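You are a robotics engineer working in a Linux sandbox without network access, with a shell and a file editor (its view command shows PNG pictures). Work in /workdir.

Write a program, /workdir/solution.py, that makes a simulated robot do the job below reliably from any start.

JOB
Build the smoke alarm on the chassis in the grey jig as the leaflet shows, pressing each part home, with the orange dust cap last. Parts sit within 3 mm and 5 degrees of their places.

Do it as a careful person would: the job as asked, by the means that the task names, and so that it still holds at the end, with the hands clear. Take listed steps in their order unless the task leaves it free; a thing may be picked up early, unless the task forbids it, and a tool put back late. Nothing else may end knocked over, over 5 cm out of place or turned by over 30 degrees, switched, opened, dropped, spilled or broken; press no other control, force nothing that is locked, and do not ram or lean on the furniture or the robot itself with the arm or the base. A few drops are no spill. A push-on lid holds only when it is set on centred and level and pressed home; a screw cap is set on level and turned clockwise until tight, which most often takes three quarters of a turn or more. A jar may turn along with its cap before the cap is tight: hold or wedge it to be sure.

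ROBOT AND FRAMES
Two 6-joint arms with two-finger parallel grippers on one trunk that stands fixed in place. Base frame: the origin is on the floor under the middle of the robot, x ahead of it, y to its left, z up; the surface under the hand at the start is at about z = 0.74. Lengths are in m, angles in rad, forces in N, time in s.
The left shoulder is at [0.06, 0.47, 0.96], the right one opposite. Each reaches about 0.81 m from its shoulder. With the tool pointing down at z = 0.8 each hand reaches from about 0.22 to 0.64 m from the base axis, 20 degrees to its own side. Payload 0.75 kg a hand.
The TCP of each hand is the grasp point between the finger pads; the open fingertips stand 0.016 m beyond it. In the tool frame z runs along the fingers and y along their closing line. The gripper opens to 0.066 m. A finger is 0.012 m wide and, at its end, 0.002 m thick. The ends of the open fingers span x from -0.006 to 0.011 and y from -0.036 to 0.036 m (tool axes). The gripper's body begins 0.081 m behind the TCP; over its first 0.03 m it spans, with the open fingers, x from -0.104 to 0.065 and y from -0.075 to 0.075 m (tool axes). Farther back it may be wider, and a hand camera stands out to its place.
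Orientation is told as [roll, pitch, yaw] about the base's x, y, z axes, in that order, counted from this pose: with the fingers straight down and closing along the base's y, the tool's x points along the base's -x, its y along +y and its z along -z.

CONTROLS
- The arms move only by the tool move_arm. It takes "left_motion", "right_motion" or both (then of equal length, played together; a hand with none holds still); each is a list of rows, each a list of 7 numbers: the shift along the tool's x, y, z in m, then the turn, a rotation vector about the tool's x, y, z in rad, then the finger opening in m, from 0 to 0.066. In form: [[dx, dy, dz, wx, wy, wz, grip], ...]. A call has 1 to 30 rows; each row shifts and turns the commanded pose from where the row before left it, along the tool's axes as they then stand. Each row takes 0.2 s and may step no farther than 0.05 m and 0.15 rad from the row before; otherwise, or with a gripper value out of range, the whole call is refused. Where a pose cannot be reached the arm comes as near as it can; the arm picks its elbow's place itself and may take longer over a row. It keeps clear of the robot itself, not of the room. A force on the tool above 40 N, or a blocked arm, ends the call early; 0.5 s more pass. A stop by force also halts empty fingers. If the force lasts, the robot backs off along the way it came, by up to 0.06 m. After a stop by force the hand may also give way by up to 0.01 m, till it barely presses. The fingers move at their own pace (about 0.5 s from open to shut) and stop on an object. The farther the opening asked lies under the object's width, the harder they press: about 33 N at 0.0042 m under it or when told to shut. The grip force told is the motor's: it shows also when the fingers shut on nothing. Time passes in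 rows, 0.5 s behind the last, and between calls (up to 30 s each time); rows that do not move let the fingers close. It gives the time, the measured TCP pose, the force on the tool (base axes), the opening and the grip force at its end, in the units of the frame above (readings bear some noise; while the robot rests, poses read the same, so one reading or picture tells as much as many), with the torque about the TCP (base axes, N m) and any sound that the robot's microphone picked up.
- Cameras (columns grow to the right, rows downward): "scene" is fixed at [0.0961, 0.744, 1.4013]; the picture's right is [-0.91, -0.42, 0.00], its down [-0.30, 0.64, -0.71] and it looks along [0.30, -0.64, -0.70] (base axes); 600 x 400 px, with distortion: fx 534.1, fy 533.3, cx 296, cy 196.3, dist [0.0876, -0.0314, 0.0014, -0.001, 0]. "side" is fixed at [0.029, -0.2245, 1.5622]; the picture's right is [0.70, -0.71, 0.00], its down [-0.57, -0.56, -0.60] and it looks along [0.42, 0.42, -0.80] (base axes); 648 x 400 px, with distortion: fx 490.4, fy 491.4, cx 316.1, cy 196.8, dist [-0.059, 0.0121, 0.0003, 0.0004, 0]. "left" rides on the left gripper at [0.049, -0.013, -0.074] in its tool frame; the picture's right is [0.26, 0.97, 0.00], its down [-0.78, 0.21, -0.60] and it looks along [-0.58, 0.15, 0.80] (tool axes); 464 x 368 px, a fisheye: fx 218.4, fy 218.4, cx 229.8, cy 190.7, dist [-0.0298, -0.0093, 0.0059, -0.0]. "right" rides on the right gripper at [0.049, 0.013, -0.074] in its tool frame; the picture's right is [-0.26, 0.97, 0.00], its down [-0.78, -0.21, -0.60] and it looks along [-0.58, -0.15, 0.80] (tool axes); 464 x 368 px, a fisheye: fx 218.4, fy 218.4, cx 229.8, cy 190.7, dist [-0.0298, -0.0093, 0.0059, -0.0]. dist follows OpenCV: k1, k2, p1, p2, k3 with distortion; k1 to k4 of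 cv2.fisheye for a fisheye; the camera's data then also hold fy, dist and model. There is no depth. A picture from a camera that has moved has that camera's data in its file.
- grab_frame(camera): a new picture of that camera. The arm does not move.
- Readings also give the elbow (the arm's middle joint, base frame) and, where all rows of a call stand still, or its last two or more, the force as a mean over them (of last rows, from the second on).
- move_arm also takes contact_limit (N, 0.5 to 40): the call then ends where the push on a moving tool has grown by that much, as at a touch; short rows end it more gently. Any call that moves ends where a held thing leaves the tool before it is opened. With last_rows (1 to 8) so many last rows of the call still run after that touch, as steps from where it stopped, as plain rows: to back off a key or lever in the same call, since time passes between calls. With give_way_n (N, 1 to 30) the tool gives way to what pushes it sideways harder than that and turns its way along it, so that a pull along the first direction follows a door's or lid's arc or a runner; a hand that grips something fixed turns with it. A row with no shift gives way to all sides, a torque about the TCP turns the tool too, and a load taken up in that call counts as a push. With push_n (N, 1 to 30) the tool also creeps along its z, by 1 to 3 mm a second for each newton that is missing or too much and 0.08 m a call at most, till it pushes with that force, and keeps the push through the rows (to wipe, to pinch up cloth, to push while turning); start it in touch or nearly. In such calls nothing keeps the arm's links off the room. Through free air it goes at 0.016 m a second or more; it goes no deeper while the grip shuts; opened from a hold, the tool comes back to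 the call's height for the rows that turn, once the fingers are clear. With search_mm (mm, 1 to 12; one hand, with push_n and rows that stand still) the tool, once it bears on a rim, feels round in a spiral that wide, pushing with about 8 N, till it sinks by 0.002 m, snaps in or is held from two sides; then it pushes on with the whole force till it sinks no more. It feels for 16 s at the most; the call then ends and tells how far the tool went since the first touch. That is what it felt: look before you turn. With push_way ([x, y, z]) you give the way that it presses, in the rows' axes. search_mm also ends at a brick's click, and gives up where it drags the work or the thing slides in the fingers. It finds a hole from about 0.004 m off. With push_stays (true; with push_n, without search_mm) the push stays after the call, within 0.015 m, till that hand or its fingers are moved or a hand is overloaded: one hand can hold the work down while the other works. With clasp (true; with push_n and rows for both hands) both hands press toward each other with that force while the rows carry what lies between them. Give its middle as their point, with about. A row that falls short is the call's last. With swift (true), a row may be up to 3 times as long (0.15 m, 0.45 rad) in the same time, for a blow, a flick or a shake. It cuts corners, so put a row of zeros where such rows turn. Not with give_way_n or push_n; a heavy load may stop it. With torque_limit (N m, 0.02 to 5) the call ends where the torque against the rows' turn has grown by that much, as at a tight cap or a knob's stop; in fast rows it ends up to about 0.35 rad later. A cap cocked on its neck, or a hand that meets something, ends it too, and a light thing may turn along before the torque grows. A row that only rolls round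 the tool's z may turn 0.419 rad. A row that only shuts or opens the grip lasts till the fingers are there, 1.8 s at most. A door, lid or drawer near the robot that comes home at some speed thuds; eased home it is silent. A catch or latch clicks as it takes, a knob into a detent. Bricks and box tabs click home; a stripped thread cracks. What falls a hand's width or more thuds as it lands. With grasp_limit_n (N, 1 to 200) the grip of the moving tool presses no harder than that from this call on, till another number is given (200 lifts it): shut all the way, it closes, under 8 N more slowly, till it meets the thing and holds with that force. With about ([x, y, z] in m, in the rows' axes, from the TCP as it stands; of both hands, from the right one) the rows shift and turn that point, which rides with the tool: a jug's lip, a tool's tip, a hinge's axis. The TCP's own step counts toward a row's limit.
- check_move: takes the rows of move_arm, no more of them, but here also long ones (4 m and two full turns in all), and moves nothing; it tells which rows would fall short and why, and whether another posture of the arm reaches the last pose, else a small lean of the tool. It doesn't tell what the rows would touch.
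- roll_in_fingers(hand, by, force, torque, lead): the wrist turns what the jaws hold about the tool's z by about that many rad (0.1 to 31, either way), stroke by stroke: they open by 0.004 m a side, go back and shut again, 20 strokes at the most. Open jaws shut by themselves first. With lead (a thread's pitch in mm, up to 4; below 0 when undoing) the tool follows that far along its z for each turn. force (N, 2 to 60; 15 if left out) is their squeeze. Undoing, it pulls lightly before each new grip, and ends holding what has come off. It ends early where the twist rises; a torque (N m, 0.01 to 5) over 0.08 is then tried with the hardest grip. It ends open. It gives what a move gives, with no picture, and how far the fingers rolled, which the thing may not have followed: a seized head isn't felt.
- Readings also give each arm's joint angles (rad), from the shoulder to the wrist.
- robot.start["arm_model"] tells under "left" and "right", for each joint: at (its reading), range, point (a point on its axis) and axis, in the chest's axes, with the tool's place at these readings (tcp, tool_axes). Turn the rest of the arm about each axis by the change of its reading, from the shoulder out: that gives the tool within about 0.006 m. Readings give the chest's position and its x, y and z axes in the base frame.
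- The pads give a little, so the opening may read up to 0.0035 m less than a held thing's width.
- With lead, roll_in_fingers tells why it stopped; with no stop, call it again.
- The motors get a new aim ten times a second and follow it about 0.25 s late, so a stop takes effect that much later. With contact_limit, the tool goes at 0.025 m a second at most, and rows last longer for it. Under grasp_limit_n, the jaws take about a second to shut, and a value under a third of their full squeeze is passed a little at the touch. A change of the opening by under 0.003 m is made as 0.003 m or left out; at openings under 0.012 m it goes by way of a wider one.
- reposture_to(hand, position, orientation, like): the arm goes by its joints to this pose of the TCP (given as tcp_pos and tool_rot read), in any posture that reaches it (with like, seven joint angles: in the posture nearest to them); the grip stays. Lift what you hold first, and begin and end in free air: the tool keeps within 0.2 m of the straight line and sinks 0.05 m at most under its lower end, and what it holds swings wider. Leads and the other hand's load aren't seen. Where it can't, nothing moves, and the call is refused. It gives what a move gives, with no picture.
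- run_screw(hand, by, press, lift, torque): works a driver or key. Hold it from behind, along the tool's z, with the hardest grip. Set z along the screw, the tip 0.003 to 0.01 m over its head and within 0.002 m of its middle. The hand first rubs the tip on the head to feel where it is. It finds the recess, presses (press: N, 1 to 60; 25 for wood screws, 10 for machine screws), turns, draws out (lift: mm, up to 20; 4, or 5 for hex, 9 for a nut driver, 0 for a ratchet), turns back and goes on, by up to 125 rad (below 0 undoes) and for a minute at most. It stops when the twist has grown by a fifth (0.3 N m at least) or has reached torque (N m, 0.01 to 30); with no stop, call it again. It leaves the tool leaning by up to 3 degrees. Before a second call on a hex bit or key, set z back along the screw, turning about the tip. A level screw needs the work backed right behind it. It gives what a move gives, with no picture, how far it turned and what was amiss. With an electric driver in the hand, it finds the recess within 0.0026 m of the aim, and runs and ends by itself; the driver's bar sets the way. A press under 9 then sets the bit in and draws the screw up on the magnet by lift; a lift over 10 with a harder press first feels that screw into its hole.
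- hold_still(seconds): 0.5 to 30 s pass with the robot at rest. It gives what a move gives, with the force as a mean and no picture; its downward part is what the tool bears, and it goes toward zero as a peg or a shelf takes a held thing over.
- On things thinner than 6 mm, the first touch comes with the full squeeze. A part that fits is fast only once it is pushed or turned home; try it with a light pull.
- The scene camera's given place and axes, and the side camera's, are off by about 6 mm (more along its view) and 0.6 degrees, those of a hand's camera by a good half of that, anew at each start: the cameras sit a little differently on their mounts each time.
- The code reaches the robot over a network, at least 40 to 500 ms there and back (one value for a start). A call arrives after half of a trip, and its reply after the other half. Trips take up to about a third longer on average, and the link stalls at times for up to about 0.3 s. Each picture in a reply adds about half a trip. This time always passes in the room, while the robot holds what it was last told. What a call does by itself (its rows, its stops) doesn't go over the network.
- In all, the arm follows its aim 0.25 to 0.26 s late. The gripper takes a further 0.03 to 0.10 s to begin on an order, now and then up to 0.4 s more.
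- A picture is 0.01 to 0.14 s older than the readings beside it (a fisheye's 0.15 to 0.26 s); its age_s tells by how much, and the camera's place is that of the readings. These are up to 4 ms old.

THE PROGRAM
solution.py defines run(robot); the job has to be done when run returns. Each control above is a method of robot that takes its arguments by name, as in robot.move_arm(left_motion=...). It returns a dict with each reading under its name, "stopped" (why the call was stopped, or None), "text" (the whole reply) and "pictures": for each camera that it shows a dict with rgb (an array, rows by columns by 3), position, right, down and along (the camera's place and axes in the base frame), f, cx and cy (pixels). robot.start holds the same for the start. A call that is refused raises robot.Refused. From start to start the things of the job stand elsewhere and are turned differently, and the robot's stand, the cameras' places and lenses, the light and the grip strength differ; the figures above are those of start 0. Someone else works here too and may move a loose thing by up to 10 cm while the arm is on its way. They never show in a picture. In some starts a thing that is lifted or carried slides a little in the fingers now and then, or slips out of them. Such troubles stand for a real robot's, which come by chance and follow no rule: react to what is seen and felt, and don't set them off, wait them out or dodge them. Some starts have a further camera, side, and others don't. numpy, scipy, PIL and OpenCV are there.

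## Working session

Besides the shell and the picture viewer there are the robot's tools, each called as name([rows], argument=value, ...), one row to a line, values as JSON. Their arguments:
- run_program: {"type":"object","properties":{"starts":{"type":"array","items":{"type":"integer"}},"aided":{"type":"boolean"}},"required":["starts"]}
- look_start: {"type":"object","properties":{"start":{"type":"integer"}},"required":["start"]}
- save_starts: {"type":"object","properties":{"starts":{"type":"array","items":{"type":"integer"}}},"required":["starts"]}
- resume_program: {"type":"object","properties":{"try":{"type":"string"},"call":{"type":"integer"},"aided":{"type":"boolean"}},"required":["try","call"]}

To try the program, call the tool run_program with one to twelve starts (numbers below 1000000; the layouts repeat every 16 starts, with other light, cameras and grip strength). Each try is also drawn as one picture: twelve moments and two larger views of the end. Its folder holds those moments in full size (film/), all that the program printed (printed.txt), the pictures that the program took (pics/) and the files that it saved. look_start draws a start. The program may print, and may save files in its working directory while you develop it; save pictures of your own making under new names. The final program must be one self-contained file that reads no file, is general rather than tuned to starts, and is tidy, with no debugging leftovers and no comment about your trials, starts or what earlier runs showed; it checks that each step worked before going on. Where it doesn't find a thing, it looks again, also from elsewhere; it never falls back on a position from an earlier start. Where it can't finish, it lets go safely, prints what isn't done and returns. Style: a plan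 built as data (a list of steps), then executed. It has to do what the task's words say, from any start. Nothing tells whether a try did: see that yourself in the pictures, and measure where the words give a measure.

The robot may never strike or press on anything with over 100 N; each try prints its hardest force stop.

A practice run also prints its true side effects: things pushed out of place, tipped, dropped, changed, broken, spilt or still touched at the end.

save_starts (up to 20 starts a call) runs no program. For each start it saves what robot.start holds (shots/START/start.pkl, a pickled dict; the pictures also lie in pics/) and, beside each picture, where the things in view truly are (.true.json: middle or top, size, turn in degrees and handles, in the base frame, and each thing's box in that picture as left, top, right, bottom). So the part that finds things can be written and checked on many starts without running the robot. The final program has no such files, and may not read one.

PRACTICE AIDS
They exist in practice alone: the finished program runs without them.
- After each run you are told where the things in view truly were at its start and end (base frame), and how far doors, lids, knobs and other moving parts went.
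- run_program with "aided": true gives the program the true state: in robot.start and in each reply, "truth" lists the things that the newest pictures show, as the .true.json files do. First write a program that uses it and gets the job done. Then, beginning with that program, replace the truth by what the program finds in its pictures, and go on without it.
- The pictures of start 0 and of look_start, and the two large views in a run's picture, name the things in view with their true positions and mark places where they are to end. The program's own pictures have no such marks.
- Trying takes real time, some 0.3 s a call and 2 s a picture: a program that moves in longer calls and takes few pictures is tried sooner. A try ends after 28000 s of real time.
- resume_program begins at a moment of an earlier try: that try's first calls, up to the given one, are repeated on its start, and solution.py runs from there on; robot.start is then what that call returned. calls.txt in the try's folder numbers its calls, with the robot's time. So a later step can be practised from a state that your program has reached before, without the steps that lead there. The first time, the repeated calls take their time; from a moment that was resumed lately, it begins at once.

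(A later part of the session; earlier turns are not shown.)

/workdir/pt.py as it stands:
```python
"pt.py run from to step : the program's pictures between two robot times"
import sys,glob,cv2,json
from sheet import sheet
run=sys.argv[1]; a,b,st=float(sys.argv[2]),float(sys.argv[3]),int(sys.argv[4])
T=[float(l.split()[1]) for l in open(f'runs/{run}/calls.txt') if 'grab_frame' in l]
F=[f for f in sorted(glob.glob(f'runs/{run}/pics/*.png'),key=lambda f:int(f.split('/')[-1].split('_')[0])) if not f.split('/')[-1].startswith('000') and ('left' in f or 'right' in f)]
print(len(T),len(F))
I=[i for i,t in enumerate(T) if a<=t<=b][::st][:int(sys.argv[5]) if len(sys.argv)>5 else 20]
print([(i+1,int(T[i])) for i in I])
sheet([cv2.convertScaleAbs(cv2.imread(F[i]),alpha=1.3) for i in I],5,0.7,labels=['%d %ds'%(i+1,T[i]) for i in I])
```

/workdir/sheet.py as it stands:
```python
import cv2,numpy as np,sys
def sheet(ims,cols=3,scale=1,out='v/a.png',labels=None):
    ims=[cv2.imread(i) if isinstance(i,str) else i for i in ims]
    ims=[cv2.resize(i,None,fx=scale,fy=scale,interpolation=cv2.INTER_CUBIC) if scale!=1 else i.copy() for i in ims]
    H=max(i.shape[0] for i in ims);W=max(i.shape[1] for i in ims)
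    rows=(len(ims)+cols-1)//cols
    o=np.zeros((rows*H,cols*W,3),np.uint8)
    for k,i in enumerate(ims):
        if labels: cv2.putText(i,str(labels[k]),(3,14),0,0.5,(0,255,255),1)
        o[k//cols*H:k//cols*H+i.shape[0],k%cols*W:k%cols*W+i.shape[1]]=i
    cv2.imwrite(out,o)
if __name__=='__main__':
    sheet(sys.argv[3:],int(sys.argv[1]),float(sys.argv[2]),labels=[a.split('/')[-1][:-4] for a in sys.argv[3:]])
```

run_program(starts=[212,213,214,215,216,217,218,219,220,221,222,223], aided=false)

```text
start 212: the program ran to its end; ended at 1779 s after 1459 calls; force stops 0; side effects: none; picture: runs/038_start212/film.png
truly, at the start (base frame, m): insect screen middle [0.611, -0.17, 0.749], turned -157.0 degrees; test plunger middle [0.395, 0.201, 0.756], turned -142.0 degrees; red light pipe middle [0.41, -0.246, 0.761], turned 90.0 degrees; small circuit board middle [0.343, 0.007, 0.755], turned -76.0 degrees; blue light emitter middle [0.309, -0.1, 0.744], turned 30.0 degrees; yellow light sensor middle [0.409, -0.127, 0.744], turned 142.0 degrees; lithium cell middle [0.543, -0.232, 0.754], turned -13.0 degrees; brass horn middle [0.553, 0.058, 0.747], turned 96.0 degrees; smoke chamber middle [0.604, 0.15, 0.753], turned 23.0 degrees; alarm cover middle [0.505, 0.164, 0.764], turned -89.0 degrees; orange dust cap middle [0.442, 0.051, 0.75], turned 82.0 degrees; pink board rest middle [0.329, 0.068, 0.747], turned -86.0 degrees; pink parts holder middle [0.44, -0.215, 0.747], turned -90.0 degrees; alarm chassis middle [0.52, -0.06, 0.758], turned -90.0 degrees; red tape gun middle [0.474, 0.312, 0.769], turned 5.0 degrees; main circuit board middle [0.465, -0.615, 0.769], turned -90.0 degrees
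truly, at the end (base frame, m): insect screen middle [0.521, -0.059, 0.774], turned -127.0 degrees; test plunger middle [0.487, -0.04, 0.773], turned 113.0 degrees; red light pipe middle [0.487, -0.08, 0.772], turned 110.0 degrees; small circuit board middle [0.52, -0.059, 0.767], turned -90.0 degrees; blue light emitter middle [0.527, -0.06, 0.77], turned 90.0 degrees; yellow light sensor middle [0.514, -0.06, 0.77], turned 90.0 degrees; lithium cell middle [0.52, -0.029, 0.771], turned -89.0 degrees; brass horn middle [0.521, -0.09, 0.769], turned 65.0 degrees; smoke chamber middle [0.52, -0.06, 0.775], turned 3.0 degrees; alarm cover middle [0.52, -0.06, 0.782], turned -89.0 degrees; orange dust cap middle [0.52, -0.06, 0.798], turned 65.0 degrees; brown shipping carton right bottom flap middle [0.338, 0.54, 0.745], turned to -0.0 degrees (shut 90.0, open 0.0); red tape gun middle [0.474, 0.312, 0.769], turned 5.0 degrees; brown shipping carton back bottom flap middle [0.334, 0.575, 0.752], turned to 0.0 degrees (shut 90.0, open 0.0); brown shipping carton right wall middle [0.44, 0.54, 0.745], turned to 2.0 degrees (shut 90.0, open 0.0); brown shipping carton back wall middle [0.44, 0.575, 0.752], turned to 178.0 degrees (shut 90.0, open 0.0)
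truly, parts that move: brown shipping carton right bottom flap turns from 90 (shut) to 0 (open) degrees: -0 at the start, -0 to -0 on the way, -0 at the end; brown shipping carton back bottom flap turns from 90 (shut) to 0 (open) degrees: 0 at the start, 0 to 0 on the way, 0 at the end; brown shipping carton right wall turns from 90 (shut) to 0 (open) degrees: 2 at the start, 2 to 2 on the way, 2 at the end; brown shipping carton back wall turns from 90 (shut) to 0 (open) degrees: 178 at the start, 178 to 178 on the way, 178 at the end; brown shipping carton back top flap turns from 90 (shut) to 0 (open) degrees: 0 at the start, 0 to 0 on the way, 0 at the end; brown shipping carton right top flap turns from 90 (shut) to 0 (open) degrees: -0 at the start, -0 to -0 on the way, -0 at the end

start 213: the program ran to its end; ended at 1584 s after 1277 calls; force stops 0; side effects: none; picture: runs/038_start213/film.png
truly, at the start (base frame, m): insect screen middle [0.444, -0.149, 0.749], turned -123.0 degrees; test plunger middle [0.391, -0.067, 0.762], turned -104.0 degrees; red light pipe middle [0.36, -0.096, 0.761], turned 90.0 degrees; small circuit board middle [0.282, 0.258, 0.761], turned -109.0 degrees; blue light emitter middle [0.561, 0.027, 0.744], turned 20.0 degrees; yellow light sensor middle [0.374, 0.186, 0.744], turned 36.0 degrees; lithium cell middle [0.35, 0.061, 0.748], turned -17.0 degrees; brass horn middle [0.326, -0.008, 0.753], turned 7.0 degrees; smoke chamber middle [0.277, -0.109, 0.759], turned -5.0 degrees; alarm cover middle [0.475, 0.271, 0.764], turned 28.0 degrees; orange dust cap middle [0.288, 0.119, 0.75], turned 2.0 degrees; pink parts holder middle [0.39, -0.065, 0.747], turned -90.0 degrees; pink board rest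 middle [0.282, 0.257, 0.747], turned -109.0 degrees; alarm chassis middle [0.47, 0.09, 0.758], turned -90.0 degrees; main circuit board middle [0.415, -0.465, 0.769], turned -90.0 degrees; standby battery middle [0.525, -0.42, 0.771], turned -88.0 degrees
truly, at the end (base frame, m): insect screen middle [0.471, 0.09, 0.774], turned 148.0 degrees; test plunger middle [0.437, 0.109, 0.773], turned -57.0 degrees; red light pipe middle [0.437, 0.07, 0.772], turned 105.0 degrees; small circuit board middle [0.47, 0.09, 0.767], turned -91.0 degrees; blue light emitter middle [0.477, 0.089, 0.77], turned -90.0 degrees; yellow light sensor middle [0.464, 0.09, 0.77], turned 89.0 degrees; lithium cell middle [0.471, 0.12, 0.771], turned -90.0 degrees; brass horn middle [0.47, 0.059, 0.769], turned 37.0 degrees; alarm cover middle [0.47, 0.09, 0.782], turned -90.0 degrees; orange dust cap middle [0.47, 0.09, 0.798], turned 15.0 degrees; main circuit board middle [0.415, -0.465, 0.769], turned -90.0 degrees; red tape gun middle [0.424, 0.462, 0.769], turned 5.0 degrees; dark board rest middle [0.415, -0.465, 0.747], turned -90.0 degrees; pink board rest middle [0.282, 0.257, 0.747], turned -109.0 degrees; standby battery middle [0.525, -0.42, 0.771], turned -88.0 degrees; standby battery middle [0.6, -0.42, 0.771], turned -93.0 degrees
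truly, parts that move: brown shipping carton right bottom flap turns from 90 (shut) to 0 (open) degrees: -0 at the start, -0 to -0 on the way, -0 at the end

start 214: the program ran to its end; ended at 2107 s after 1486 calls; force stops 0; side effects: none; picture: runs/038_start214/film.png
truly, at the start (base frame, m): insect screen middle [0.546, -0.111, 0.749], turned 131.0 degrees; test plunger middle [0.494, -0.108, 0.762], turned 148.0 degrees; red light pipe middle [0.36, -0.096, 0.761], turned 90.0 degrees; small circuit board middle [0.324, 0.024, 0.751], turned -12.0 degrees; blue light emitter middle [0.55, -0.008, 0.744], turned 28.0 degrees; yellow light sensor middle [0.457, -0.04, 0.75], turned 164.0 degrees; lithium cell middle [0.471, 0.001, 0.755], turned 0.0 degrees; brass horn middle [0.359, 0.107, 0.747], turned -12.0 degrees; smoke chamber middle [0.435, -0.155, 0.753], turned -5.0 degrees; alarm cover middle [0.423, 0.304, 0.764], turned -82.0 degrees; orange dust cap middle [0.373, 0.182, 0.75], turned -171.0 degrees; pink parts holder middle [0.39, -0.065, 0.747], turned -90.0 degrees; pink board rest middle [0.275, 0.22, 0.747], turned -90.0 degrees; alarm chassis middle [0.47, 0.09, 0.758], turned -90.0 degrees; alarm leaflet middle [0.698, 0.125, 0.873], turned -90.0 degrees; red tape gun middle [0.424, 0.462, 0.769], turned 5.0 degrees
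truly, at the end (base frame, m): insect screen middle [0.47, 0.09, 0.774], turned 171.0 degrees; test plunger middle [0.436, 0.11, 0.773], turned -155.0 degrees; red light pipe middle [0.436, 0.071, 0.772], turned 132.0 degrees; small circuit board middle [0.47, 0.091, 0.767], turned -91.0 degrees; blue light emitter middle [0.477, 0.09, 0.77], turned 89.0 degrees; yellow light sensor middle [0.463, 0.09, 0.77], turned 89.0 degrees; lithium cell middle [0.47, 0.121, 0.771], turned -91.0 degrees; brass horn middle [0.469, 0.06, 0.769], turned -13.0 degrees; smoke chamber middle [0.47, 0.09, 0.775], turned -96.0 degrees; alarm cover middle [0.47, 0.09, 0.782], turned -91.0 degrees; orange dust cap middle [0.47, 0.09, 0.798], turned -166.0 degrees; main circuit board middle [0.415, -0.465, 0.769], turned -90.0 degrees; red tape gun middle [0.424, 0.462, 0.769], turned 5.0 degrees; dark board rest middle [0.415, -0.465, 0.747], turned -90.0 degrees; standby battery middle [0.525, -0.42, 0.771], turned -88.0 degrees; pink board rest middle [0.275, 0.22, 0.747], turned -90.0 degrees
truly, parts that move: brown shipping carton right bottom flap turns from 90 (shut) to 0 (open) degrees: -0 at the start, -0 to -0 on the way, -0 at the end; brown shipping carton right wall turns from 90 (shut) to 0 (open) degrees: 2 at the start, 2 to 2 on the way, 2 at the end; brown shipping carton right top flap turns from 90 (shut) to 0 (open) degrees: -0 at the start, -0 to -0 on the way, -0 at the end; brown shipping carton back top flap turns from 90 (shut) to 0 (open) degrees: 0 at the start, 0 to 0 on the way, 0 at the end

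start 215: the program ran to its end; ended at 1788 s after 1361 calls; force stops 0; side effects: none; picture: runs/038_start215/film.png
truly, at the start (base frame, m): insect screen middle [0.343, 0.081, 0.749], turned 36.0 degrees; test plunger middle [0.473, -0.089, 0.756], turned 177.0 degrees; red light pipe middle [0.303, -0.106, 0.761], turned 90.0 degrees; small circuit board middle [0.292, 0.177, 0.758], turned 157.0 degrees; blue light emitter middle [0.281, 0.054, 0.744], turned 106.0 degrees; yellow light sensor middle [0.51, -0.018, 0.744], turned 96.0 degrees; lithium cell middle [0.289, -0.074, 0.754], turned -77.0 degrees; brass horn middle [0.567, 0.133, 0.747], turned 129.0 degrees; smoke chamber middle [0.36, -0.115, 0.759], turned -123.0 degrees; alarm cover middle [0.52, 0.26, 0.764], turned -66.0 degrees; orange dust cap middle [0.384, 0.332, 0.75], turned -53.0 degrees; pink board rest middle [0.261, 0.206, 0.747], turned -53.0 degrees; pink parts holder middle [0.332, -0.075, 0.747], turned -90.0 degrees; alarm chassis middle [0.47, 0.09, 0.758], turned -90.0 degrees; red tape gun middle [0.424, 0.462, 0.769], turned 5.0 degrees; alarm leaflet middle [0.723, 0.095, 0.873], turned -83.0 degrees
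truly, at the end (base frame, m): insect screen middle [0.47, 0.091, 0.774], turned 21.0 degrees; test plunger middle [0.436, 0.11, 0.773], turned -132.0 degrees; red light pipe middle [0.436, 0.071, 0.772], turned 114.0 degrees; small circuit board middle [0.47, 0.091, 0.767], turned -91.0 degrees; blue light emitter middle [0.476, 0.09, 0.77], turned -92.0 degrees; yellow light sensor middle [0.463, 0.091, 0.77], turned -92.0 degrees; lithium cell middle [0.47, 0.121, 0.771], turned -92.0 degrees; brass horn middle [0.469, 0.06, 0.769], turned 94.0 degrees; smoke chamber middle [0.469, 0.091, 0.775], turned -4.0 degrees; alarm cover middle [0.469, 0.091, 0.782], turned -90.0 degrees; orange dust cap middle [0.469, 0.091, 0.798], turned -83.0 degrees; main circuit board middle [0.415, -0.465, 0.769], turned -90.0 degrees; red tape gun middle [0.424, 0.462, 0.769], turned 5.0 degrees; dark board rest middle [0.415, -0.465, 0.747], turned -90.0 degrees; standby battery middle [0.525, -0.42, 0.771], turned -88.0 degrees; pink board rest middle [0.26, 0.207, 0.747], turned -53.0 degrees
truly, parts that move: brown shipping carton right bottom flap turns from 90 (shut) to 0 (open) degrees: -0 at the start, -0 to -0 on the way, -0 at the end; brown shipping carton right wall turns from 90 (shut) to 0 (open) degrees: 2 at the start, 2 to 2 on the way, 2 at the end

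start 216: the program ran to its end; ended at 2514 s after 1622 calls; force stops 1, the hardest at 46 N; side effects: none; picture: runs/038_start216/film.png
truly, at the start (base frame, m): insect screen middle [0.632, -0.162, 0.749], turned 74.0 degrees; test plunger middle [0.397, -0.093, 0.756], turned -58.0 degrees; red light pipe middle [0.422, -0.229, 0.761], turned 84.0 degrees; small circuit board middle [0.307, -0.042, 0.747], turned -97.0 degrees; blue light emitter middle [0.387, -0.035, 0.744], turned 148.0 degrees; yellow light sensor middle [0.299, -0.206, 0.744], turned 99.0 degrees; lithium cell middle [0.38, -0.313, 0.748], turned 89.0 degrees; brass horn middle [0.326, -0.135, 0.748], turned 85.0 degrees; smoke chamber middle [0.414, 0.023, 0.753], turned 180.0 degrees; alarm cover middle [0.576, 0.119, 0.764], turned 178.0 degrees; orange dust cap middle [0.395, 0.096, 0.75], turned -74.0 degrees; pink board rest middle [0.325, 0.07, 0.747], turned -90.0 degrees; alarm chassis middle [0.52, -0.06, 0.758], turned -90.0 degrees; pink parts holder middle [0.455, -0.202, 0.747], turned -96.0 degrees; red tape gun middle [0.473, 0.312, 0.769], turned 5.0 degrees
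truly, at the end (base frame, m): insect screen middle [0.521, -0.059, 0.774], turned 105.0 degrees; test plunger middle [0.486, -0.04, 0.773], turned -57.0 degrees; red light pipe middle [0.487, -0.079, 0.772], turned 100.0 degrees; small circuit board middle [0.52, -0.059, 0.767], turned -89.0 degrees; blue light emitter middle [0.527, -0.059, 0.77], turned 90.0 degrees; yellow light sensor middle [0.514, -0.06, 0.77], turned -89.0 degrees; lithium cell middle [0.52, -0.029, 0.772], turned 81.0 degrees; brass horn middle [0.521, -0.09, 0.769], turned 174.0 degrees; smoke chamber middle [0.52, -0.059, 0.775], turned -158.0 degrees; alarm cover middle [0.52, -0.059, 0.782], turned -90.0 degrees; orange dust cap middle [0.52, -0.059, 0.798], turned -97.0 degrees; brown shipping carton right bottom flap middle [0.337, 0.54, 0.745], turned to -0.0 degrees (shut 90.0, open 0.0); red tape gun middle [0.473, 0.312, 0.769], turned 5.0 degrees; brown shipping carton back bottom flap middle [0.333, 0.575, 0.752], turned to 0.0 degrees (shut 90.0, open 0.0); brown shipping carton right wall middle [0.44, 0.54, 0.745], turned to 2.0 degrees (shut 90.0, open 0.0); brown shipping carton back wall middle [0.44, 0.575, 0.752], turned to 178.0 degrees (shut 90.0, open 0.0)
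truly, parts that move: brown shipping carton right bottom flap turns from 90 (shut) to 0 (open) degrees: -0 at the start, -0 to -0 on the way, -0 at the end; brown shipping carton back bottom flap turns from 90 (shut) to 0 (open) degrees: 0 at the start, 0 to 0 on the way, 0 at the end; brown shipping carton right wall turns from 90 (shut) to 0 (open) degrees: 2 at the start, 2 to 2 on the way, 2 at the end; brown shipping carton back wall turns from 90 (shut) to 0 (open) degrees: 178 at the start, 178 to 178 on the way, 178 at the end; brown shipping carton right top flap turns from 90 (shut) to 0 (open) degrees: -0 at the start, -0 to -0 on the way, -0 at the end; brown shipping carton back top flap turns from 90 (shut) to 0 (open) degrees: 0 at the start, 0 to 0 on the way, 0 at the end

start 217: the program ran to its end; ended at 1840 s after 1420 calls; force stops 0; side effects: none; picture: runs/038_start217/film.png
truly, at the start (base frame, m): insect screen middle [0.358, -0.296, 0.752], turned 130.0 degrees; test plunger middle [0.426, 0.066, 0.756], turned -115.0 degrees; red light pipe middle [0.41, -0.246, 0.761], turned 90.0 degrees; small circuit board middle [0.346, -0.025, 0.747], turned 162.0 degrees; blue light emitter middle [0.372, -0.126, 0.744], turned 142.0 degrees; yellow light sensor middle [0.429, -0.307, 0.744], turned -55.0 degrees; lithium cell middle [0.685, -0.217, 0.748], turned 77.0 degrees; brass horn middle [0.329, -0.19, 0.753], turned 12.0 degrees; smoke chamber middle [0.288, -0.134, 0.753], turned 174.0 degrees; alarm cover middle [0.522, 0.134, 0.764], turned 64.0 degrees; orange dust cap middle [0.338, 0.19, 0.75], turned -178.0 degrees; pink board rest middle [0.325, 0.07, 0.747], turned -90.0 degrees; pink parts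 holder middle [0.44, -0.215, 0.747], turned -90.0 degrees; alarm chassis middle [0.52, -0.06, 0.758], turned -90.0 degrees; standby battery middle [0.575, -0.57, 0.771], turned -88.0 degrees; main circuit board middle [0.465, -0.615, 0.769], turned -90.0 degrees
truly, at the end (base frame, m): insect screen middle [0.521, -0.059, 0.774], turned -95.0 degrees; test plunger middle [0.486, -0.04, 0.773], turned -121.0 degrees; red light pipe middle [0.487, -0.079, 0.772], turned 103.0 degrees; small circuit board middle [0.52, -0.059, 0.767], turned -90.0 degrees; blue light emitter middle [0.527, -0.06, 0.77], turned 90.0 degrees; yellow light sensor middle [0.514, -0.06, 0.77], turned -91.0 degrees; lithium cell middle [0.52, -0.029, 0.771], turned -90.0 degrees; brass horn middle [0.52, -0.09, 0.769], turned 13.0 degrees; smoke chamber middle [0.52, -0.06, 0.775], turned 132.0 degrees; alarm cover middle [0.52, -0.06, 0.782], turned -91.0 degrees; orange dust cap middle [0.52, -0.06, 0.798], turned -9.0 degrees; brown shipping carton right bottom flap middle [0.338, 0.54, 0.745], turned to -0.0 degrees (shut 90.0, open 0.0); red tape gun middle [0.474, 0.312, 0.769], turned 5.0 degrees; brown shipping carton back bottom flap middle [0.334, 0.575, 0.752], turned to 0.0 degrees (shut 90.0, open 0.0); brown shipping carton right wall middle [0.44, 0.54, 0.745], turned to 2.0 degrees (shut 90.0, open 0.0); brown shipping carton back wall middle [0.44, 0.575, 0.752], turned to 178.0 degrees (shut 90.0, open 0.0)
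truly, parts that move: brown shipping carton right bottom flap turns from 90 (shut) to 0 (open) degrees: -0 at the start, -0 to -0 on the way, -0 at the end; brown shipping carton back bottom flap turns from 90 (shut) to 0 (open) degrees: 0 at the start, 0 to 0 on the way, 0 at the end; brown shipping carton right wall turns from 90 (shut) to 0 (open) degrees: 2 at the start, 2 to 2 on the way, 2 at the end; brown shipping carton back wall turns from 90 (shut) to 0 (open) degrees: 178 at the start, 178 to 178 on the way, 178 at the end; brown shipping carton right top flap turns from 90 (shut) to 0 (open) degrees: -0 at the start, -0 to -0 on the way, -0 at the end; brown shipping carton back top flap turns from 90 (shut) to 0 (open) degrees: 0 at the start, 0 to 0 on the way, 0 at the end

start 218: the program ran to its end; ended at 1694 s after 1297 calls; force stops 0; side effects: none; picture: runs/038_start218/film.png
truly, at the start (base frame, m): insect screen middle [0.407, 0.068, 0.749], turned -135.0 degrees; test plunger middle [0.375, -0.159, 0.762], turned 106.0 degrees; red light pipe middle [0.41, -0.146, 0.761], turned 90.0 degrees; small circuit board middle [0.326, 0.193, 0.758], turned 18.0 degrees; blue light emitter middle [0.269, -0.176, 0.744], turned 14.0 degrees; yellow light sensor middle [0.286, -0.089, 0.744], turned 133.0 degrees; lithium cell middle [0.546, -0.058, 0.754], turned 121.0 degrees; brass horn middle [0.618, 0.075, 0.747], turned 62.0 degrees; smoke chamber middle [0.312, 0.053, 0.753], turned 18.0 degrees; alarm cover middle [0.59, 0.214, 0.764], turned -89.0 degrees; orange dust cap middle [0.436, 0.227, 0.75], turned -136.0 degrees; pink board rest middle [0.291, 0.184, 0.747], turned -102.0 degrees; alarm chassis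 middle [0.52, 0.04, 0.758], turned -90.0 degrees; pink parts holder middle [0.44, -0.115, 0.747], turned -90.0 degrees; red tape gun middle [0.473, 0.412, 0.769], turned 5.0 degrees
truly, at the end (base frame, m): insect screen middle [0.52, 0.04, 0.774], turned -167.0 degrees; test plunger middle [0.485, 0.06, 0.773], turned -59.0 degrees; red light pipe middle [0.486, 0.021, 0.772], turned 67.0 degrees; small circuit board middle [0.519, 0.041, 0.767], turned -90.0 degrees; blue light emitter middle [0.526, 0.041, 0.77], turned 90.0 degrees; yellow light sensor middle [0.513, 0.041, 0.77], turned 90.0 degrees; lithium cell middle [0.52, 0.071, 0.771], turned -90.0 degrees; brass horn middle [0.519, 0.01, 0.769], turned 16.0 degrees; smoke chamber middle [0.519, 0.041, 0.775], turned 34.0 degrees; alarm cover middle [0.519, 0.041, 0.782], turned -90.0 degrees; orange dust cap middle [0.519, 0.041, 0.798], turned -153.0 degrees; red tape gun middle [0.473, 0.412, 0.769], turned 5.0 degrees; main circuit board middle [0.465, -0.515, 0.769], turned -90.0 degrees; dark board rest middle [0.465, -0.515, 0.747], turned -90.0 degrees; pink board rest middle [0.291, 0.184, 0.747], turned -102.0 degrees; standby battery middle [0.575, -0.47, 0.771], turned -88.0 degrees
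truly, parts that move: brown shipping carton right bottom flap turns from 90 (shut) to 0 (open) degrees: -0 at the start, -0 to -0 on the way, -0 at the end; brown shipping carton right wall turns from 90 (shut) to 0 (open) degrees: 2 at the start, 2 to 2 on the way, 2 at the end; brown shipping carton back bottom flap turns from 90 (shut) to 0 (open) degrees: 0 at the start, 0 to 0 on the way, 0 at the end

start 219: the program ran to its end; ended at 1328 s after 1139 calls; force stops 0; side effects: none; picture: runs/038_start219/film.png
truly, at the start (base frame, m): insect screen middle [0.497, -0.142, 0.753], turned 157.0 degrees; test plunger middle [0.32, 0.118, 0.756], turned 27.0 degrees; red light pipe middle [0.39, -0.099, 0.761], turned 89.0 degrees; small circuit board middle [0.361, 0.302, 0.747], turned 97.0 degrees; blue light emitter middle [0.337, 0.198, 0.744], turned 124.0 degrees; yellow light sensor middle [0.236, 0.113, 0.744], turned 38.0 degrees; lithium cell middle [0.373, 0.123, 0.748], turned -81.0 degrees; brass horn middle [0.564, 0.157, 0.747], turned -35.0 degrees; smoke chamber middle [0.581, 0.041, 0.753], turned 174.0 degrees; alarm cover middle [0.547, 0.243, 0.764], turned -86.0 degrees; orange dust cap middle [0.306, 0.056, 0.75], turned 18.0 degrees; pink parts holder middle [0.421, -0.068, 0.747], turned -91.0 degrees; pink board rest middle [0.275, 0.22, 0.747], turned -90.0 degrees; alarm chassis middle [0.47, 0.09, 0.758], turned -90.0 degrees; red tape gun middle [0.423, 0.462, 0.769], turned 5.0 degrees; alarm leaflet middle [0.72, 0.103, 0.873], turned -89.0 degrees
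truly, at the end (base frame, m): insect screen middle [0.469, 0.09, 0.774], turned 81.0 degrees; test plunger middle [0.436, 0.11, 0.773], turned 66.0 degrees; red light pipe middle [0.436, 0.071, 0.772], turned 112.0 degrees; small circuit board middle [0.47, 0.091, 0.767], turned -90.0 degrees; blue light emitter middle [0.477, 0.09, 0.77], turned 90.0 degrees; yellow light sensor middle [0.463, 0.09, 0.77], turned 90.0 degrees; lithium cell middle [0.47, 0.121, 0.771], turned -91.0 degrees; brass horn middle [0.47, 0.06, 0.769], turned -75.0 degrees; smoke chamber middle [0.47, 0.09, 0.775], turned 100.0 degrees; alarm cover middle [0.47, 0.09, 0.782], turned -91.0 degrees; orange dust cap middle [0.47, 0.09, 0.798], turned 36.0 degrees; main circuit board middle [0.415, -0.465, 0.769], turned -90.0 degrees; red tape gun middle [0.423, 0.462, 0.769], turned 5.0 degrees; dark board rest middle [0.415, -0.465, 0.747], turned -90.0 degrees; standby battery middle [0.525, -0.42, 0.771], turned -88.0 degrees; pink board rest middle [0.275, 0.22, 0.747], turned -90.0 degrees
truly, parts that move: brown shipping carton right bottom flap turns from 90 (shut) to 0 (open) degrees: -0 at the start, -0 to -0 on the way, -0 at the end; brown shipping carton right wall turns from 90 (shut) to 0 (open) degrees: 2 at the start, 2 to 2 on the way, 2 at the end

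start 220: the program ran to its end; ended at 1749 s after 1387 calls; force stops 0; side effects: none; picture: runs/038_start220/film.png
truly, at the start (base frame, m): insect screen middle [0.562, -0.087, 0.753], turned 127.0 degrees; test plunger middle [0.416, 0.385, 0.756], turned 168.0 degrees; red light pipe middle [0.418, -0.049, 0.761], turned 90.0 degrees; small circuit board middle [0.313, 0.281, 0.761], turned -80.0 degrees; blue light emitter middle [0.294, -0.003, 0.744], turned -126.0 degrees; yellow light sensor middle [0.372, 0.093, 0.744], turned 174.0 degrees; lithium cell middle [0.297, 0.139, 0.748], turned 21.0 degrees; brass horn middle [0.517, 0.054, 0.75], turned -88.0 degrees; smoke chamber middle [0.489, 0.252, 0.753], turned -56.0 degrees; alarm cover middle [0.544, 0.36, 0.764], turned 10.0 degrees; orange dust cap middle [0.407, 0.23, 0.75], turned -111.0 degrees; pink parts holder middle [0.447, -0.018, 0.747], turned -90.0 degrees; pink board rest middle [0.313, 0.28, 0.747], turned -80.0 degrees; alarm chassis middle [0.52, 0.14, 0.758], turned -90.0 degrees; red tape gun middle [0.473, 0.512, 0.769], turned 5.0 degrees; main circuit board middle [0.465, -0.415, 0.769], turned -90.0 degrees
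truly, at the end (base frame, m): insect screen middle [0.521, 0.139, 0.774], turned 165.0 degrees; test plunger middle [0.486, 0.159, 0.773], turned 169.0 degrees; red light pipe middle [0.486, 0.12, 0.772], turned 112.0 degrees; small circuit board middle [0.52, 0.14, 0.767], turned -90.0 degrees; blue light emitter middle [0.527, 0.14, 0.77], turned 90.0 degrees; yellow light sensor middle [0.513, 0.14, 0.77], turned 89.0 degrees; lithium cell middle [0.52, 0.17, 0.771], turned -91.0 degrees; brass horn middle [0.52, 0.109, 0.769], turned -147.0 degrees; smoke chamber middle [0.52, 0.14, 0.775], turned 42.0 degrees; alarm cover middle [0.52, 0.14, 0.782], turned -90.0 degrees; orange dust cap middle [0.52, 0.14, 0.798], turned -119.0 degrees; main circuit board middle [0.465, -0.415, 0.769], turned -90.0 degrees; pink board rest middle [0.313, 0.28, 0.747], turned -80.0 degrees; dark board rest middle [0.465, -0.415, 0.747], turned -90.0 degrees; red tape gun middle [0.473, 0.512, 0.769], turned 5.0 degrees; standby battery middle [0.575, -0.37, 0.771], turned -88.0 degrees
truly, parts that move: brown shipping carton right bottom flap turns from 90 (shut) to 0 (open) degrees: -0 at the start, -0 to -0 on the way, -0 at the end

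start 221: the program ran to its end; ended at 1804 s after 1301 calls; force stops 0; side effects: none; picture: runs/038_start221/film.png
truly, at the start (base frame, m): insect screen middle [0.411, 0.015, 0.755], turned 156.0 degrees; test plunger middle [0.436, 0.225, 0.756], turned 157.0 degrees; red light pipe middle [0.41, -0.046, 0.761], turned 90.0 degrees; small circuit board middle [0.342, 0.131, 0.747], turned 173.0 degrees; blue light emitter middle [0.419, 0.302, 0.744], turned -99.0 degrees; yellow light sensor middle [0.419, 0.124, 0.744], turned -101.0 degrees; lithium cell middle [0.281, -0.04, 0.748], turned 41.0 degrees; brass horn middle [0.434, -0.104, 0.747], turned 82.0 degrees; smoke chamber middle [0.603, -0.074, 0.753], turned 162.0 degrees; alarm cover middle [0.528, 0.314, 0.764], turned 147.0 degrees; orange dust cap middle [0.364, 0.375, 0.75], turned 103.0 degrees; pink parts holder middle [0.44, -0.015, 0.747], turned -90.0 degrees; pink board rest middle [0.325, 0.27, 0.747], turned -90.0 degrees; alarm chassis middle [0.52, 0.14, 0.758], turned -90.0 degrees; red tape gun middle [0.473, 0.512, 0.769], turned 5.0 degrees
truly, at the end (base frame, m): insect screen middle [0.521, 0.14, 0.774], turned 157.0 degrees; test plunger middle [0.487, 0.159, 0.773], turned -136.0 degrees; red light pipe middle [0.487, 0.12, 0.772], turned 112.0 degrees; small circuit board middle [0.52, 0.14, 0.767], turned -92.0 degrees; blue light emitter middle [0.527, 0.14, 0.77], turned -92.0 degrees; yellow light sensor middle [0.514, 0.14, 0.77], turned 88.0 degrees; lithium cell middle [0.521, 0.17, 0.771], turned -92.0 degrees; brass horn middle [0.52, 0.109, 0.769], turned 164.0 degrees; smoke chamber middle [0.52, 0.14, 0.775], turned 176.0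 degrees; alarm cover middle [0.52, 0.14, 0.782], turned -90.0 degrees; orange dust cap middle [0.52, 0.14, 0.798], turned 17.0 degrees; pink board rest middle [0.325, 0.27, 0.747], turned -90.0 degrees; main circuit board middle [0.465, -0.415, 0.769], turned -90.0 degrees; dark board rest middle [0.465, -0.415, 0.747], turned -90.0 degrees; red tape gun middle [0.473, 0.512, 0.769], turned 5.0 degrees; standby battery middle [0.575, -0.37, 0.771], turned -88.0 degrees
truly, parts that move: brown shipping carton right bottom flap turns from 90 (shut) to 0 (open) degrees: -0 at the start, -0 to -0 on the way, -0 at the end

start 222: the program ran to its end; ended at 1861 s after 1330 calls; force stops 0; side effects: none; picture: runs/038_start222/film.png
truly, at the start (base frame, m): insect screen middle [0.391, 0.013, 0.749], turned 141.0 degrees; test plunger middle [0.414, -0.182, 0.762], turned -102.0 degrees; red light pipe middle [0.407, -0.155, 0.761], turned 95.0 degrees; small circuit board middle [0.281, 0.216, 0.76], turned 96.0 degrees; blue light emitter middle [0.383, 0.076, 0.744], turned -34.0 degrees; yellow light sensor middle [0.324, -0.015, 0.744], turned -64.0 degrees; lithium cell middle [0.38, -0.109, 0.754], turned -65.0 degrees; brass horn middle [0.532, -0.154, 0.753], turned -166.0 degrees; smoke chamber middle [0.604, -0.153, 0.753], turned -64.0 degrees; alarm cover middle [0.563, 0.219, 0.764], turned -10.0 degrees; orange dust cap middle [0.38, 0.208, 0.75], turned 42.0 degrees; pink board rest middle [0.289, 0.18, 0.747], turned -98.0 degrees; alarm chassis middle [0.52, 0.04, 0.758], turned -90.0 degrees; pink parts holder middle [0.434, -0.122, 0.747], turned -85.0 degrees; red tape gun middle [0.474, 0.412, 0.769], turned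 5.0 degrees
truly, at the end (base frame, m): insect screen middle [0.52, 0.04, 0.774], turned 139.0 degrees; test plunger middle [0.487, 0.059, 0.773], turned 69.0 degrees; red light pipe middle [0.486, 0.02, 0.772], turned 49.0 degrees; small circuit board middle [0.521, 0.04, 0.767], turned -91.0 degrees; blue light emitter middle [0.527, 0.039, 0.77], turned 90.0 degrees; yellow light sensor middle [0.514, 0.04, 0.77], turned 89.0 degrees; lithium cell middle [0.521, 0.07, 0.771], turned 89.0 degrees; brass horn middle [0.52, 0.009, 0.769], turned -164.0 degrees; smoke chamber middle [0.52, 0.04, 0.775], turned -17.0 degrees; alarm cover middle [0.52, 0.04, 0.782], turned -90.0 degrees; orange dust cap middle [0.52, 0.04, 0.798], turned 88.0 degrees; red tape gun middle [0.474, 0.412, 0.769], turned 5.0 degrees; main circuit board middle [0.465, -0.515, 0.769], turned -90.0 degrees; dark board rest middle [0.465, -0.515, 0.747], turned -90.0 degrees; standby battery middle [0.575, -0.47, 0.771], turned -88.0 degrees; pink board rest middle [0.289, 0.18, 0.747], turned -98.0 degrees
truly, parts that move: brown shipping carton right bottom flap turns from 90 (shut) to 0 (open) degrees: -0 at the start, -0 to -0 on the way, -0 at the end; brown shipping carton right wall turns from 90 (shut) to 0 (open) degrees: 2 at the start, 2 to 2 on the way, 2 at the end; brown shipping carton right top flap turns from 90 (shut) to 0 (open) degrees: -0 at the start, -0 to -0 on the way, -0 at the end

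start 223: the program ran to its end; ended at 1780 s after 1201 calls; force stops 0; side effects: none; picture: runs/038_start223/film.png
truly, at the start (base frame, m): insect screen middle [0.326, 0.034, 0.749], turned -166.0 degrees; test plunger middle [0.357, 0.141, 0.756], turned 50.0 degrees; red light pipe middle [0.406, -0.105, 0.761], turned 89.0 degrees; small circuit board middle [0.374, 0.331, 0.747], turned 87.0 degrees; blue light emitter middle [0.53, -0.057, 0.75], turned -64.0 degrees; yellow light sensor middle [0.547, -0.086, 0.75], turned 93.0 degrees; lithium cell middle [0.566, 0.106, 0.748], turned -3.0 degrees; brass horn middle [0.258, 0.049, 0.747], turned 156.0 degrees; smoke chamber middle [0.558, 0.053, 0.753], turned -173.0 degrees; alarm cover middle [0.503, 0.245, 0.764], turned -52.0 degrees; orange dust cap middle [0.381, 0.216, 0.75], turned -95.0 degrees; pink parts holder middle [0.437, -0.075, 0.747], turned -91.0 degrees; alarm chassis middle [0.47, 0.09, 0.758], turned -90.0 degrees; pink board rest middle [0.275, 0.22, 0.747], turned -90.0 degrees; alarm leaflet middle [0.707, 0.066, 0.873], turned -94.0 degrees; standby battery middle [0.525, -0.42, 0.771], turned -88.0 degrees
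truly, at the end (base frame, m): insect screen middle [0.47, 0.09, 0.774], turned -173.0 degrees; test plunger middle [0.436, 0.11, 0.773], turned 57.0 degrees; red light pipe middle [0.436, 0.071, 0.772], turned 70.0 degrees; small circuit board middle [0.47, 0.091, 0.767], turned -90.0 degrees; blue light emitter middle [0.477, 0.09, 0.77], turned -90.0 degrees; yellow light sensor middle [0.463, 0.09, 0.77], turned 89.0 degrees; lithium cell middle [0.47, 0.121, 0.771], turned -90.0 degrees; brass horn middle [0.469, 0.06, 0.769], turned 110.0 degrees; smoke chamber middle [0.47, 0.09, 0.775], turned 164.0 degrees; alarm cover middle [0.47, 0.09, 0.782], turned -91.0 degrees; orange dust cap middle [0.47, 0.09, 0.798], turned -105.0 degrees; main circuit board middle [0.415, -0.465, 0.769], turned -90.0 degrees; red tape gun middle [0.424, 0.462, 0.769], turned 5.0 degrees; dark board rest middle [0.415, -0.465, 0.747], turned -90.0 degrees; standby battery middle [0.525, -0.42, 0.771], turned -88.0 degrees; pink board rest middle [0.275, 0.22, 0.747], turned -90.0 degrees
truly, parts that move: brown shipping carton right bottom flap turns from 90 (shut) to 0 (open) degrees: -0 at the start, -0 to -0 on the way, -0 at the end; brown shipping carton right wall turns from 90 (shut) to 0 (open) degrees: 2 at the start, 2 to 2 on the way, 2 at the end
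```

```bash
cd /workdir; cat runs/038_*/printed.txt; cat chk.py; python chk.py 038
```

```text
"chk.py RUN : for each try the latest picture that shows the open alarm well"
import sys,glob,cv2,numpy as np
from sheet import sheet
ims,labs=[],[]
for d in sorted(glob.glob(f'runs/{sys.argv[1]}_*')):
    F=[f for f in sorted(glob.glob(d+'/pics/*.png'),key=lambda f:int(f.split('/')[-1].split('_')[0])) if not f.split('/')[-1].startswith('000') and ('left' in f or 'right' in f)]
    best=(0,)
    for f in F[-150:]:
        im=cv2.imread(f); h=cv2.cvtColor(im,cv2.COLOR_BGR2HSV)
        g=((h[...,0]>55)&(h[...,0]<85)&(h[...,1]>90)&(h[...,2]>35)).astype(np.uint8)
        g[:, :110]=0; g[:,350:]=0; g[260:]=0
        if g.sum()<150: continue
        c=np.argwhere(g).mean(0).astype(int)
        y0,x0=np.clip(c[0]-90,0,368-180),np.clip(c[1]-100,0,464-200)
        crop=im[y0:y0+180,x0:x0+200]; hc=h[y0:y0+180,x0:x0+200]
        red=(((hc[...,0]<6)|(hc[...,0]>174))&(hc[...,1]>150)).sum(); dark=(hc[...,2]<45).sum()
        s=min(g.sum(),900)*min(red,700)*(1+F.index(f)/len(F))**6/(1+dark/4000)
        if s>best[0]: best=(s,crop,f)
    ims.append(cv2.resize(cv2.convertScaleAbs(best[1],alpha=1.35),None,fx=2,fy=2,interpolation=cv2.INTER_CUBIC)); labs.append(d[-3:]+' '+best[2].split('/')[-1][:4])
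sheet(ims,4,1,labels=labs)
```

View /workdir/v/a.png

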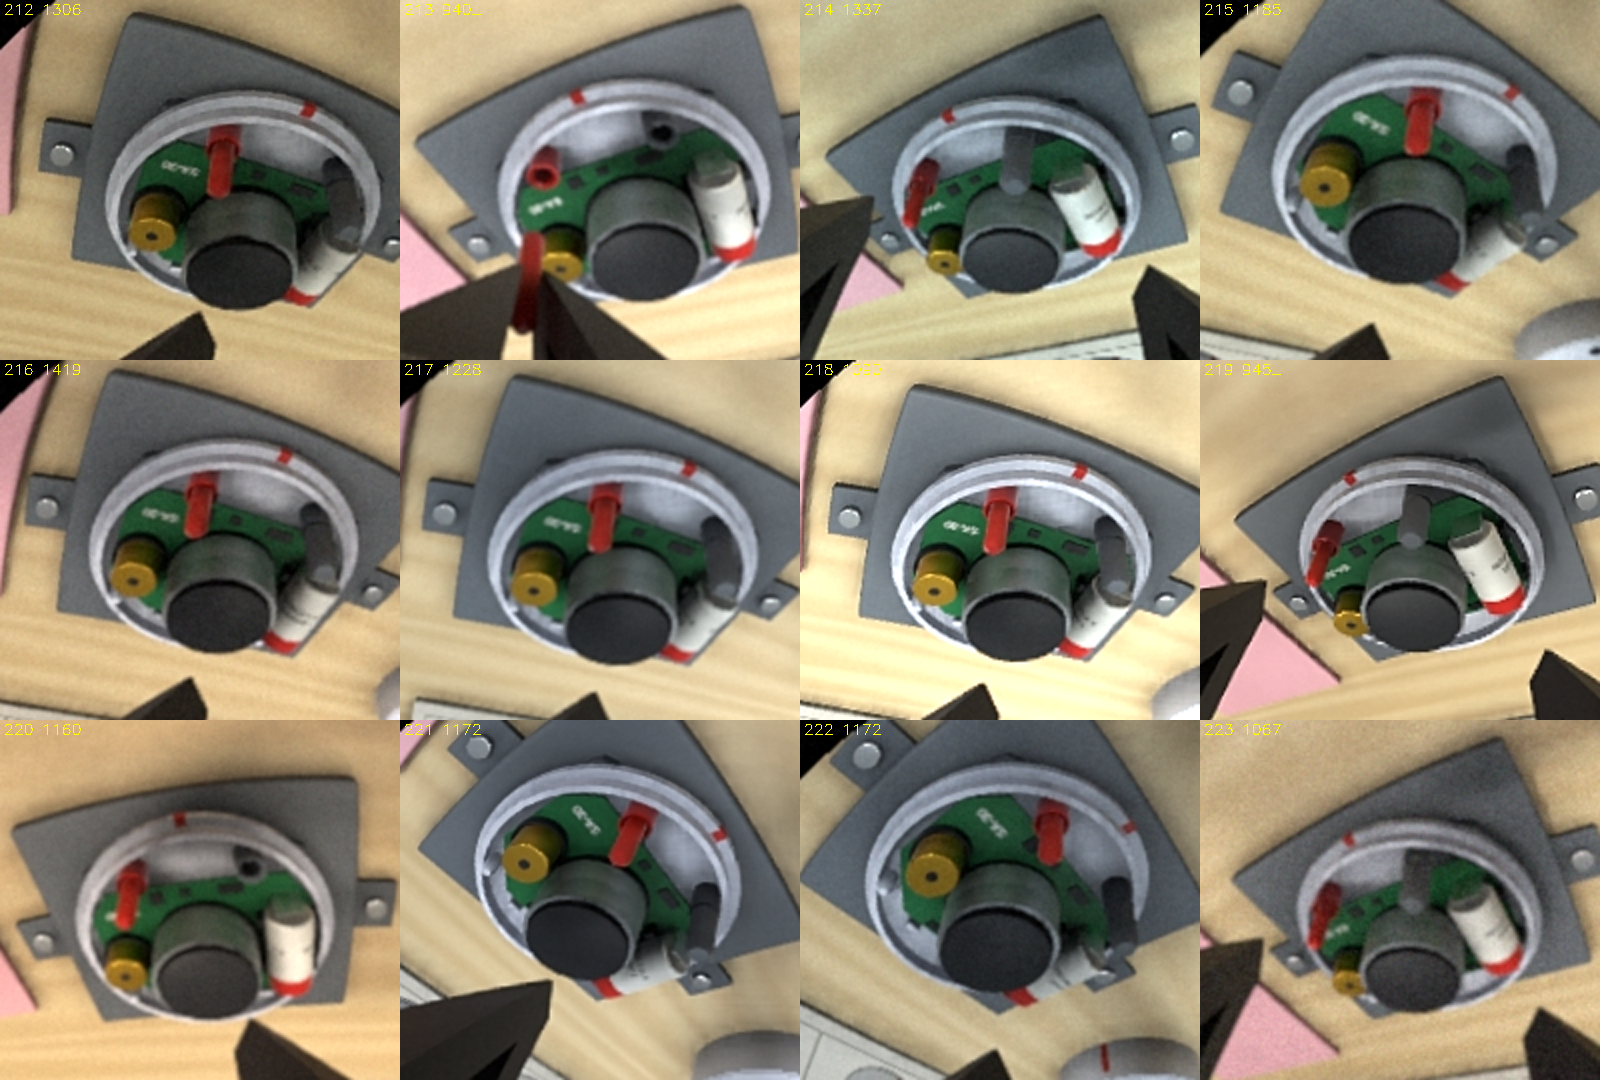

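```bash
cd /workdir && ls runs/038_start216; head -5 runs/038_start216/calls.txt | cut -c1-250; grep -n -i -E "stop|snap|click|pop|thud|heard" runs/038_start216/calls.txt | cut -c1-220 | head -40; python pt.py 038_start216 600 1900 9 25
```

```text
calls.txt
film
film.png
pics
printed.txt
solution.py
1 3.8 s move_arm
2 4.2 s grab_frame
3 6.6 s move_arm
4 7.0 s grab_frame
5 9.1 s move_arm
412 412
[(96, 601), (105, 692), (114, 768), (123, 814), (132, 846), (141, 893), (150, 1034), (159, 1072), (168, 1118), (177, 1181), (186, 1262), (195, 1339), (204, 1369), (213, 1412), (222, 1458), (231, 1490), (240, 1531), (249, 1572), (258, 1604), (267, 1646), (276, 1678), (285, 1732), (294, 1778), (303, 1823), (312, 1880)]
```

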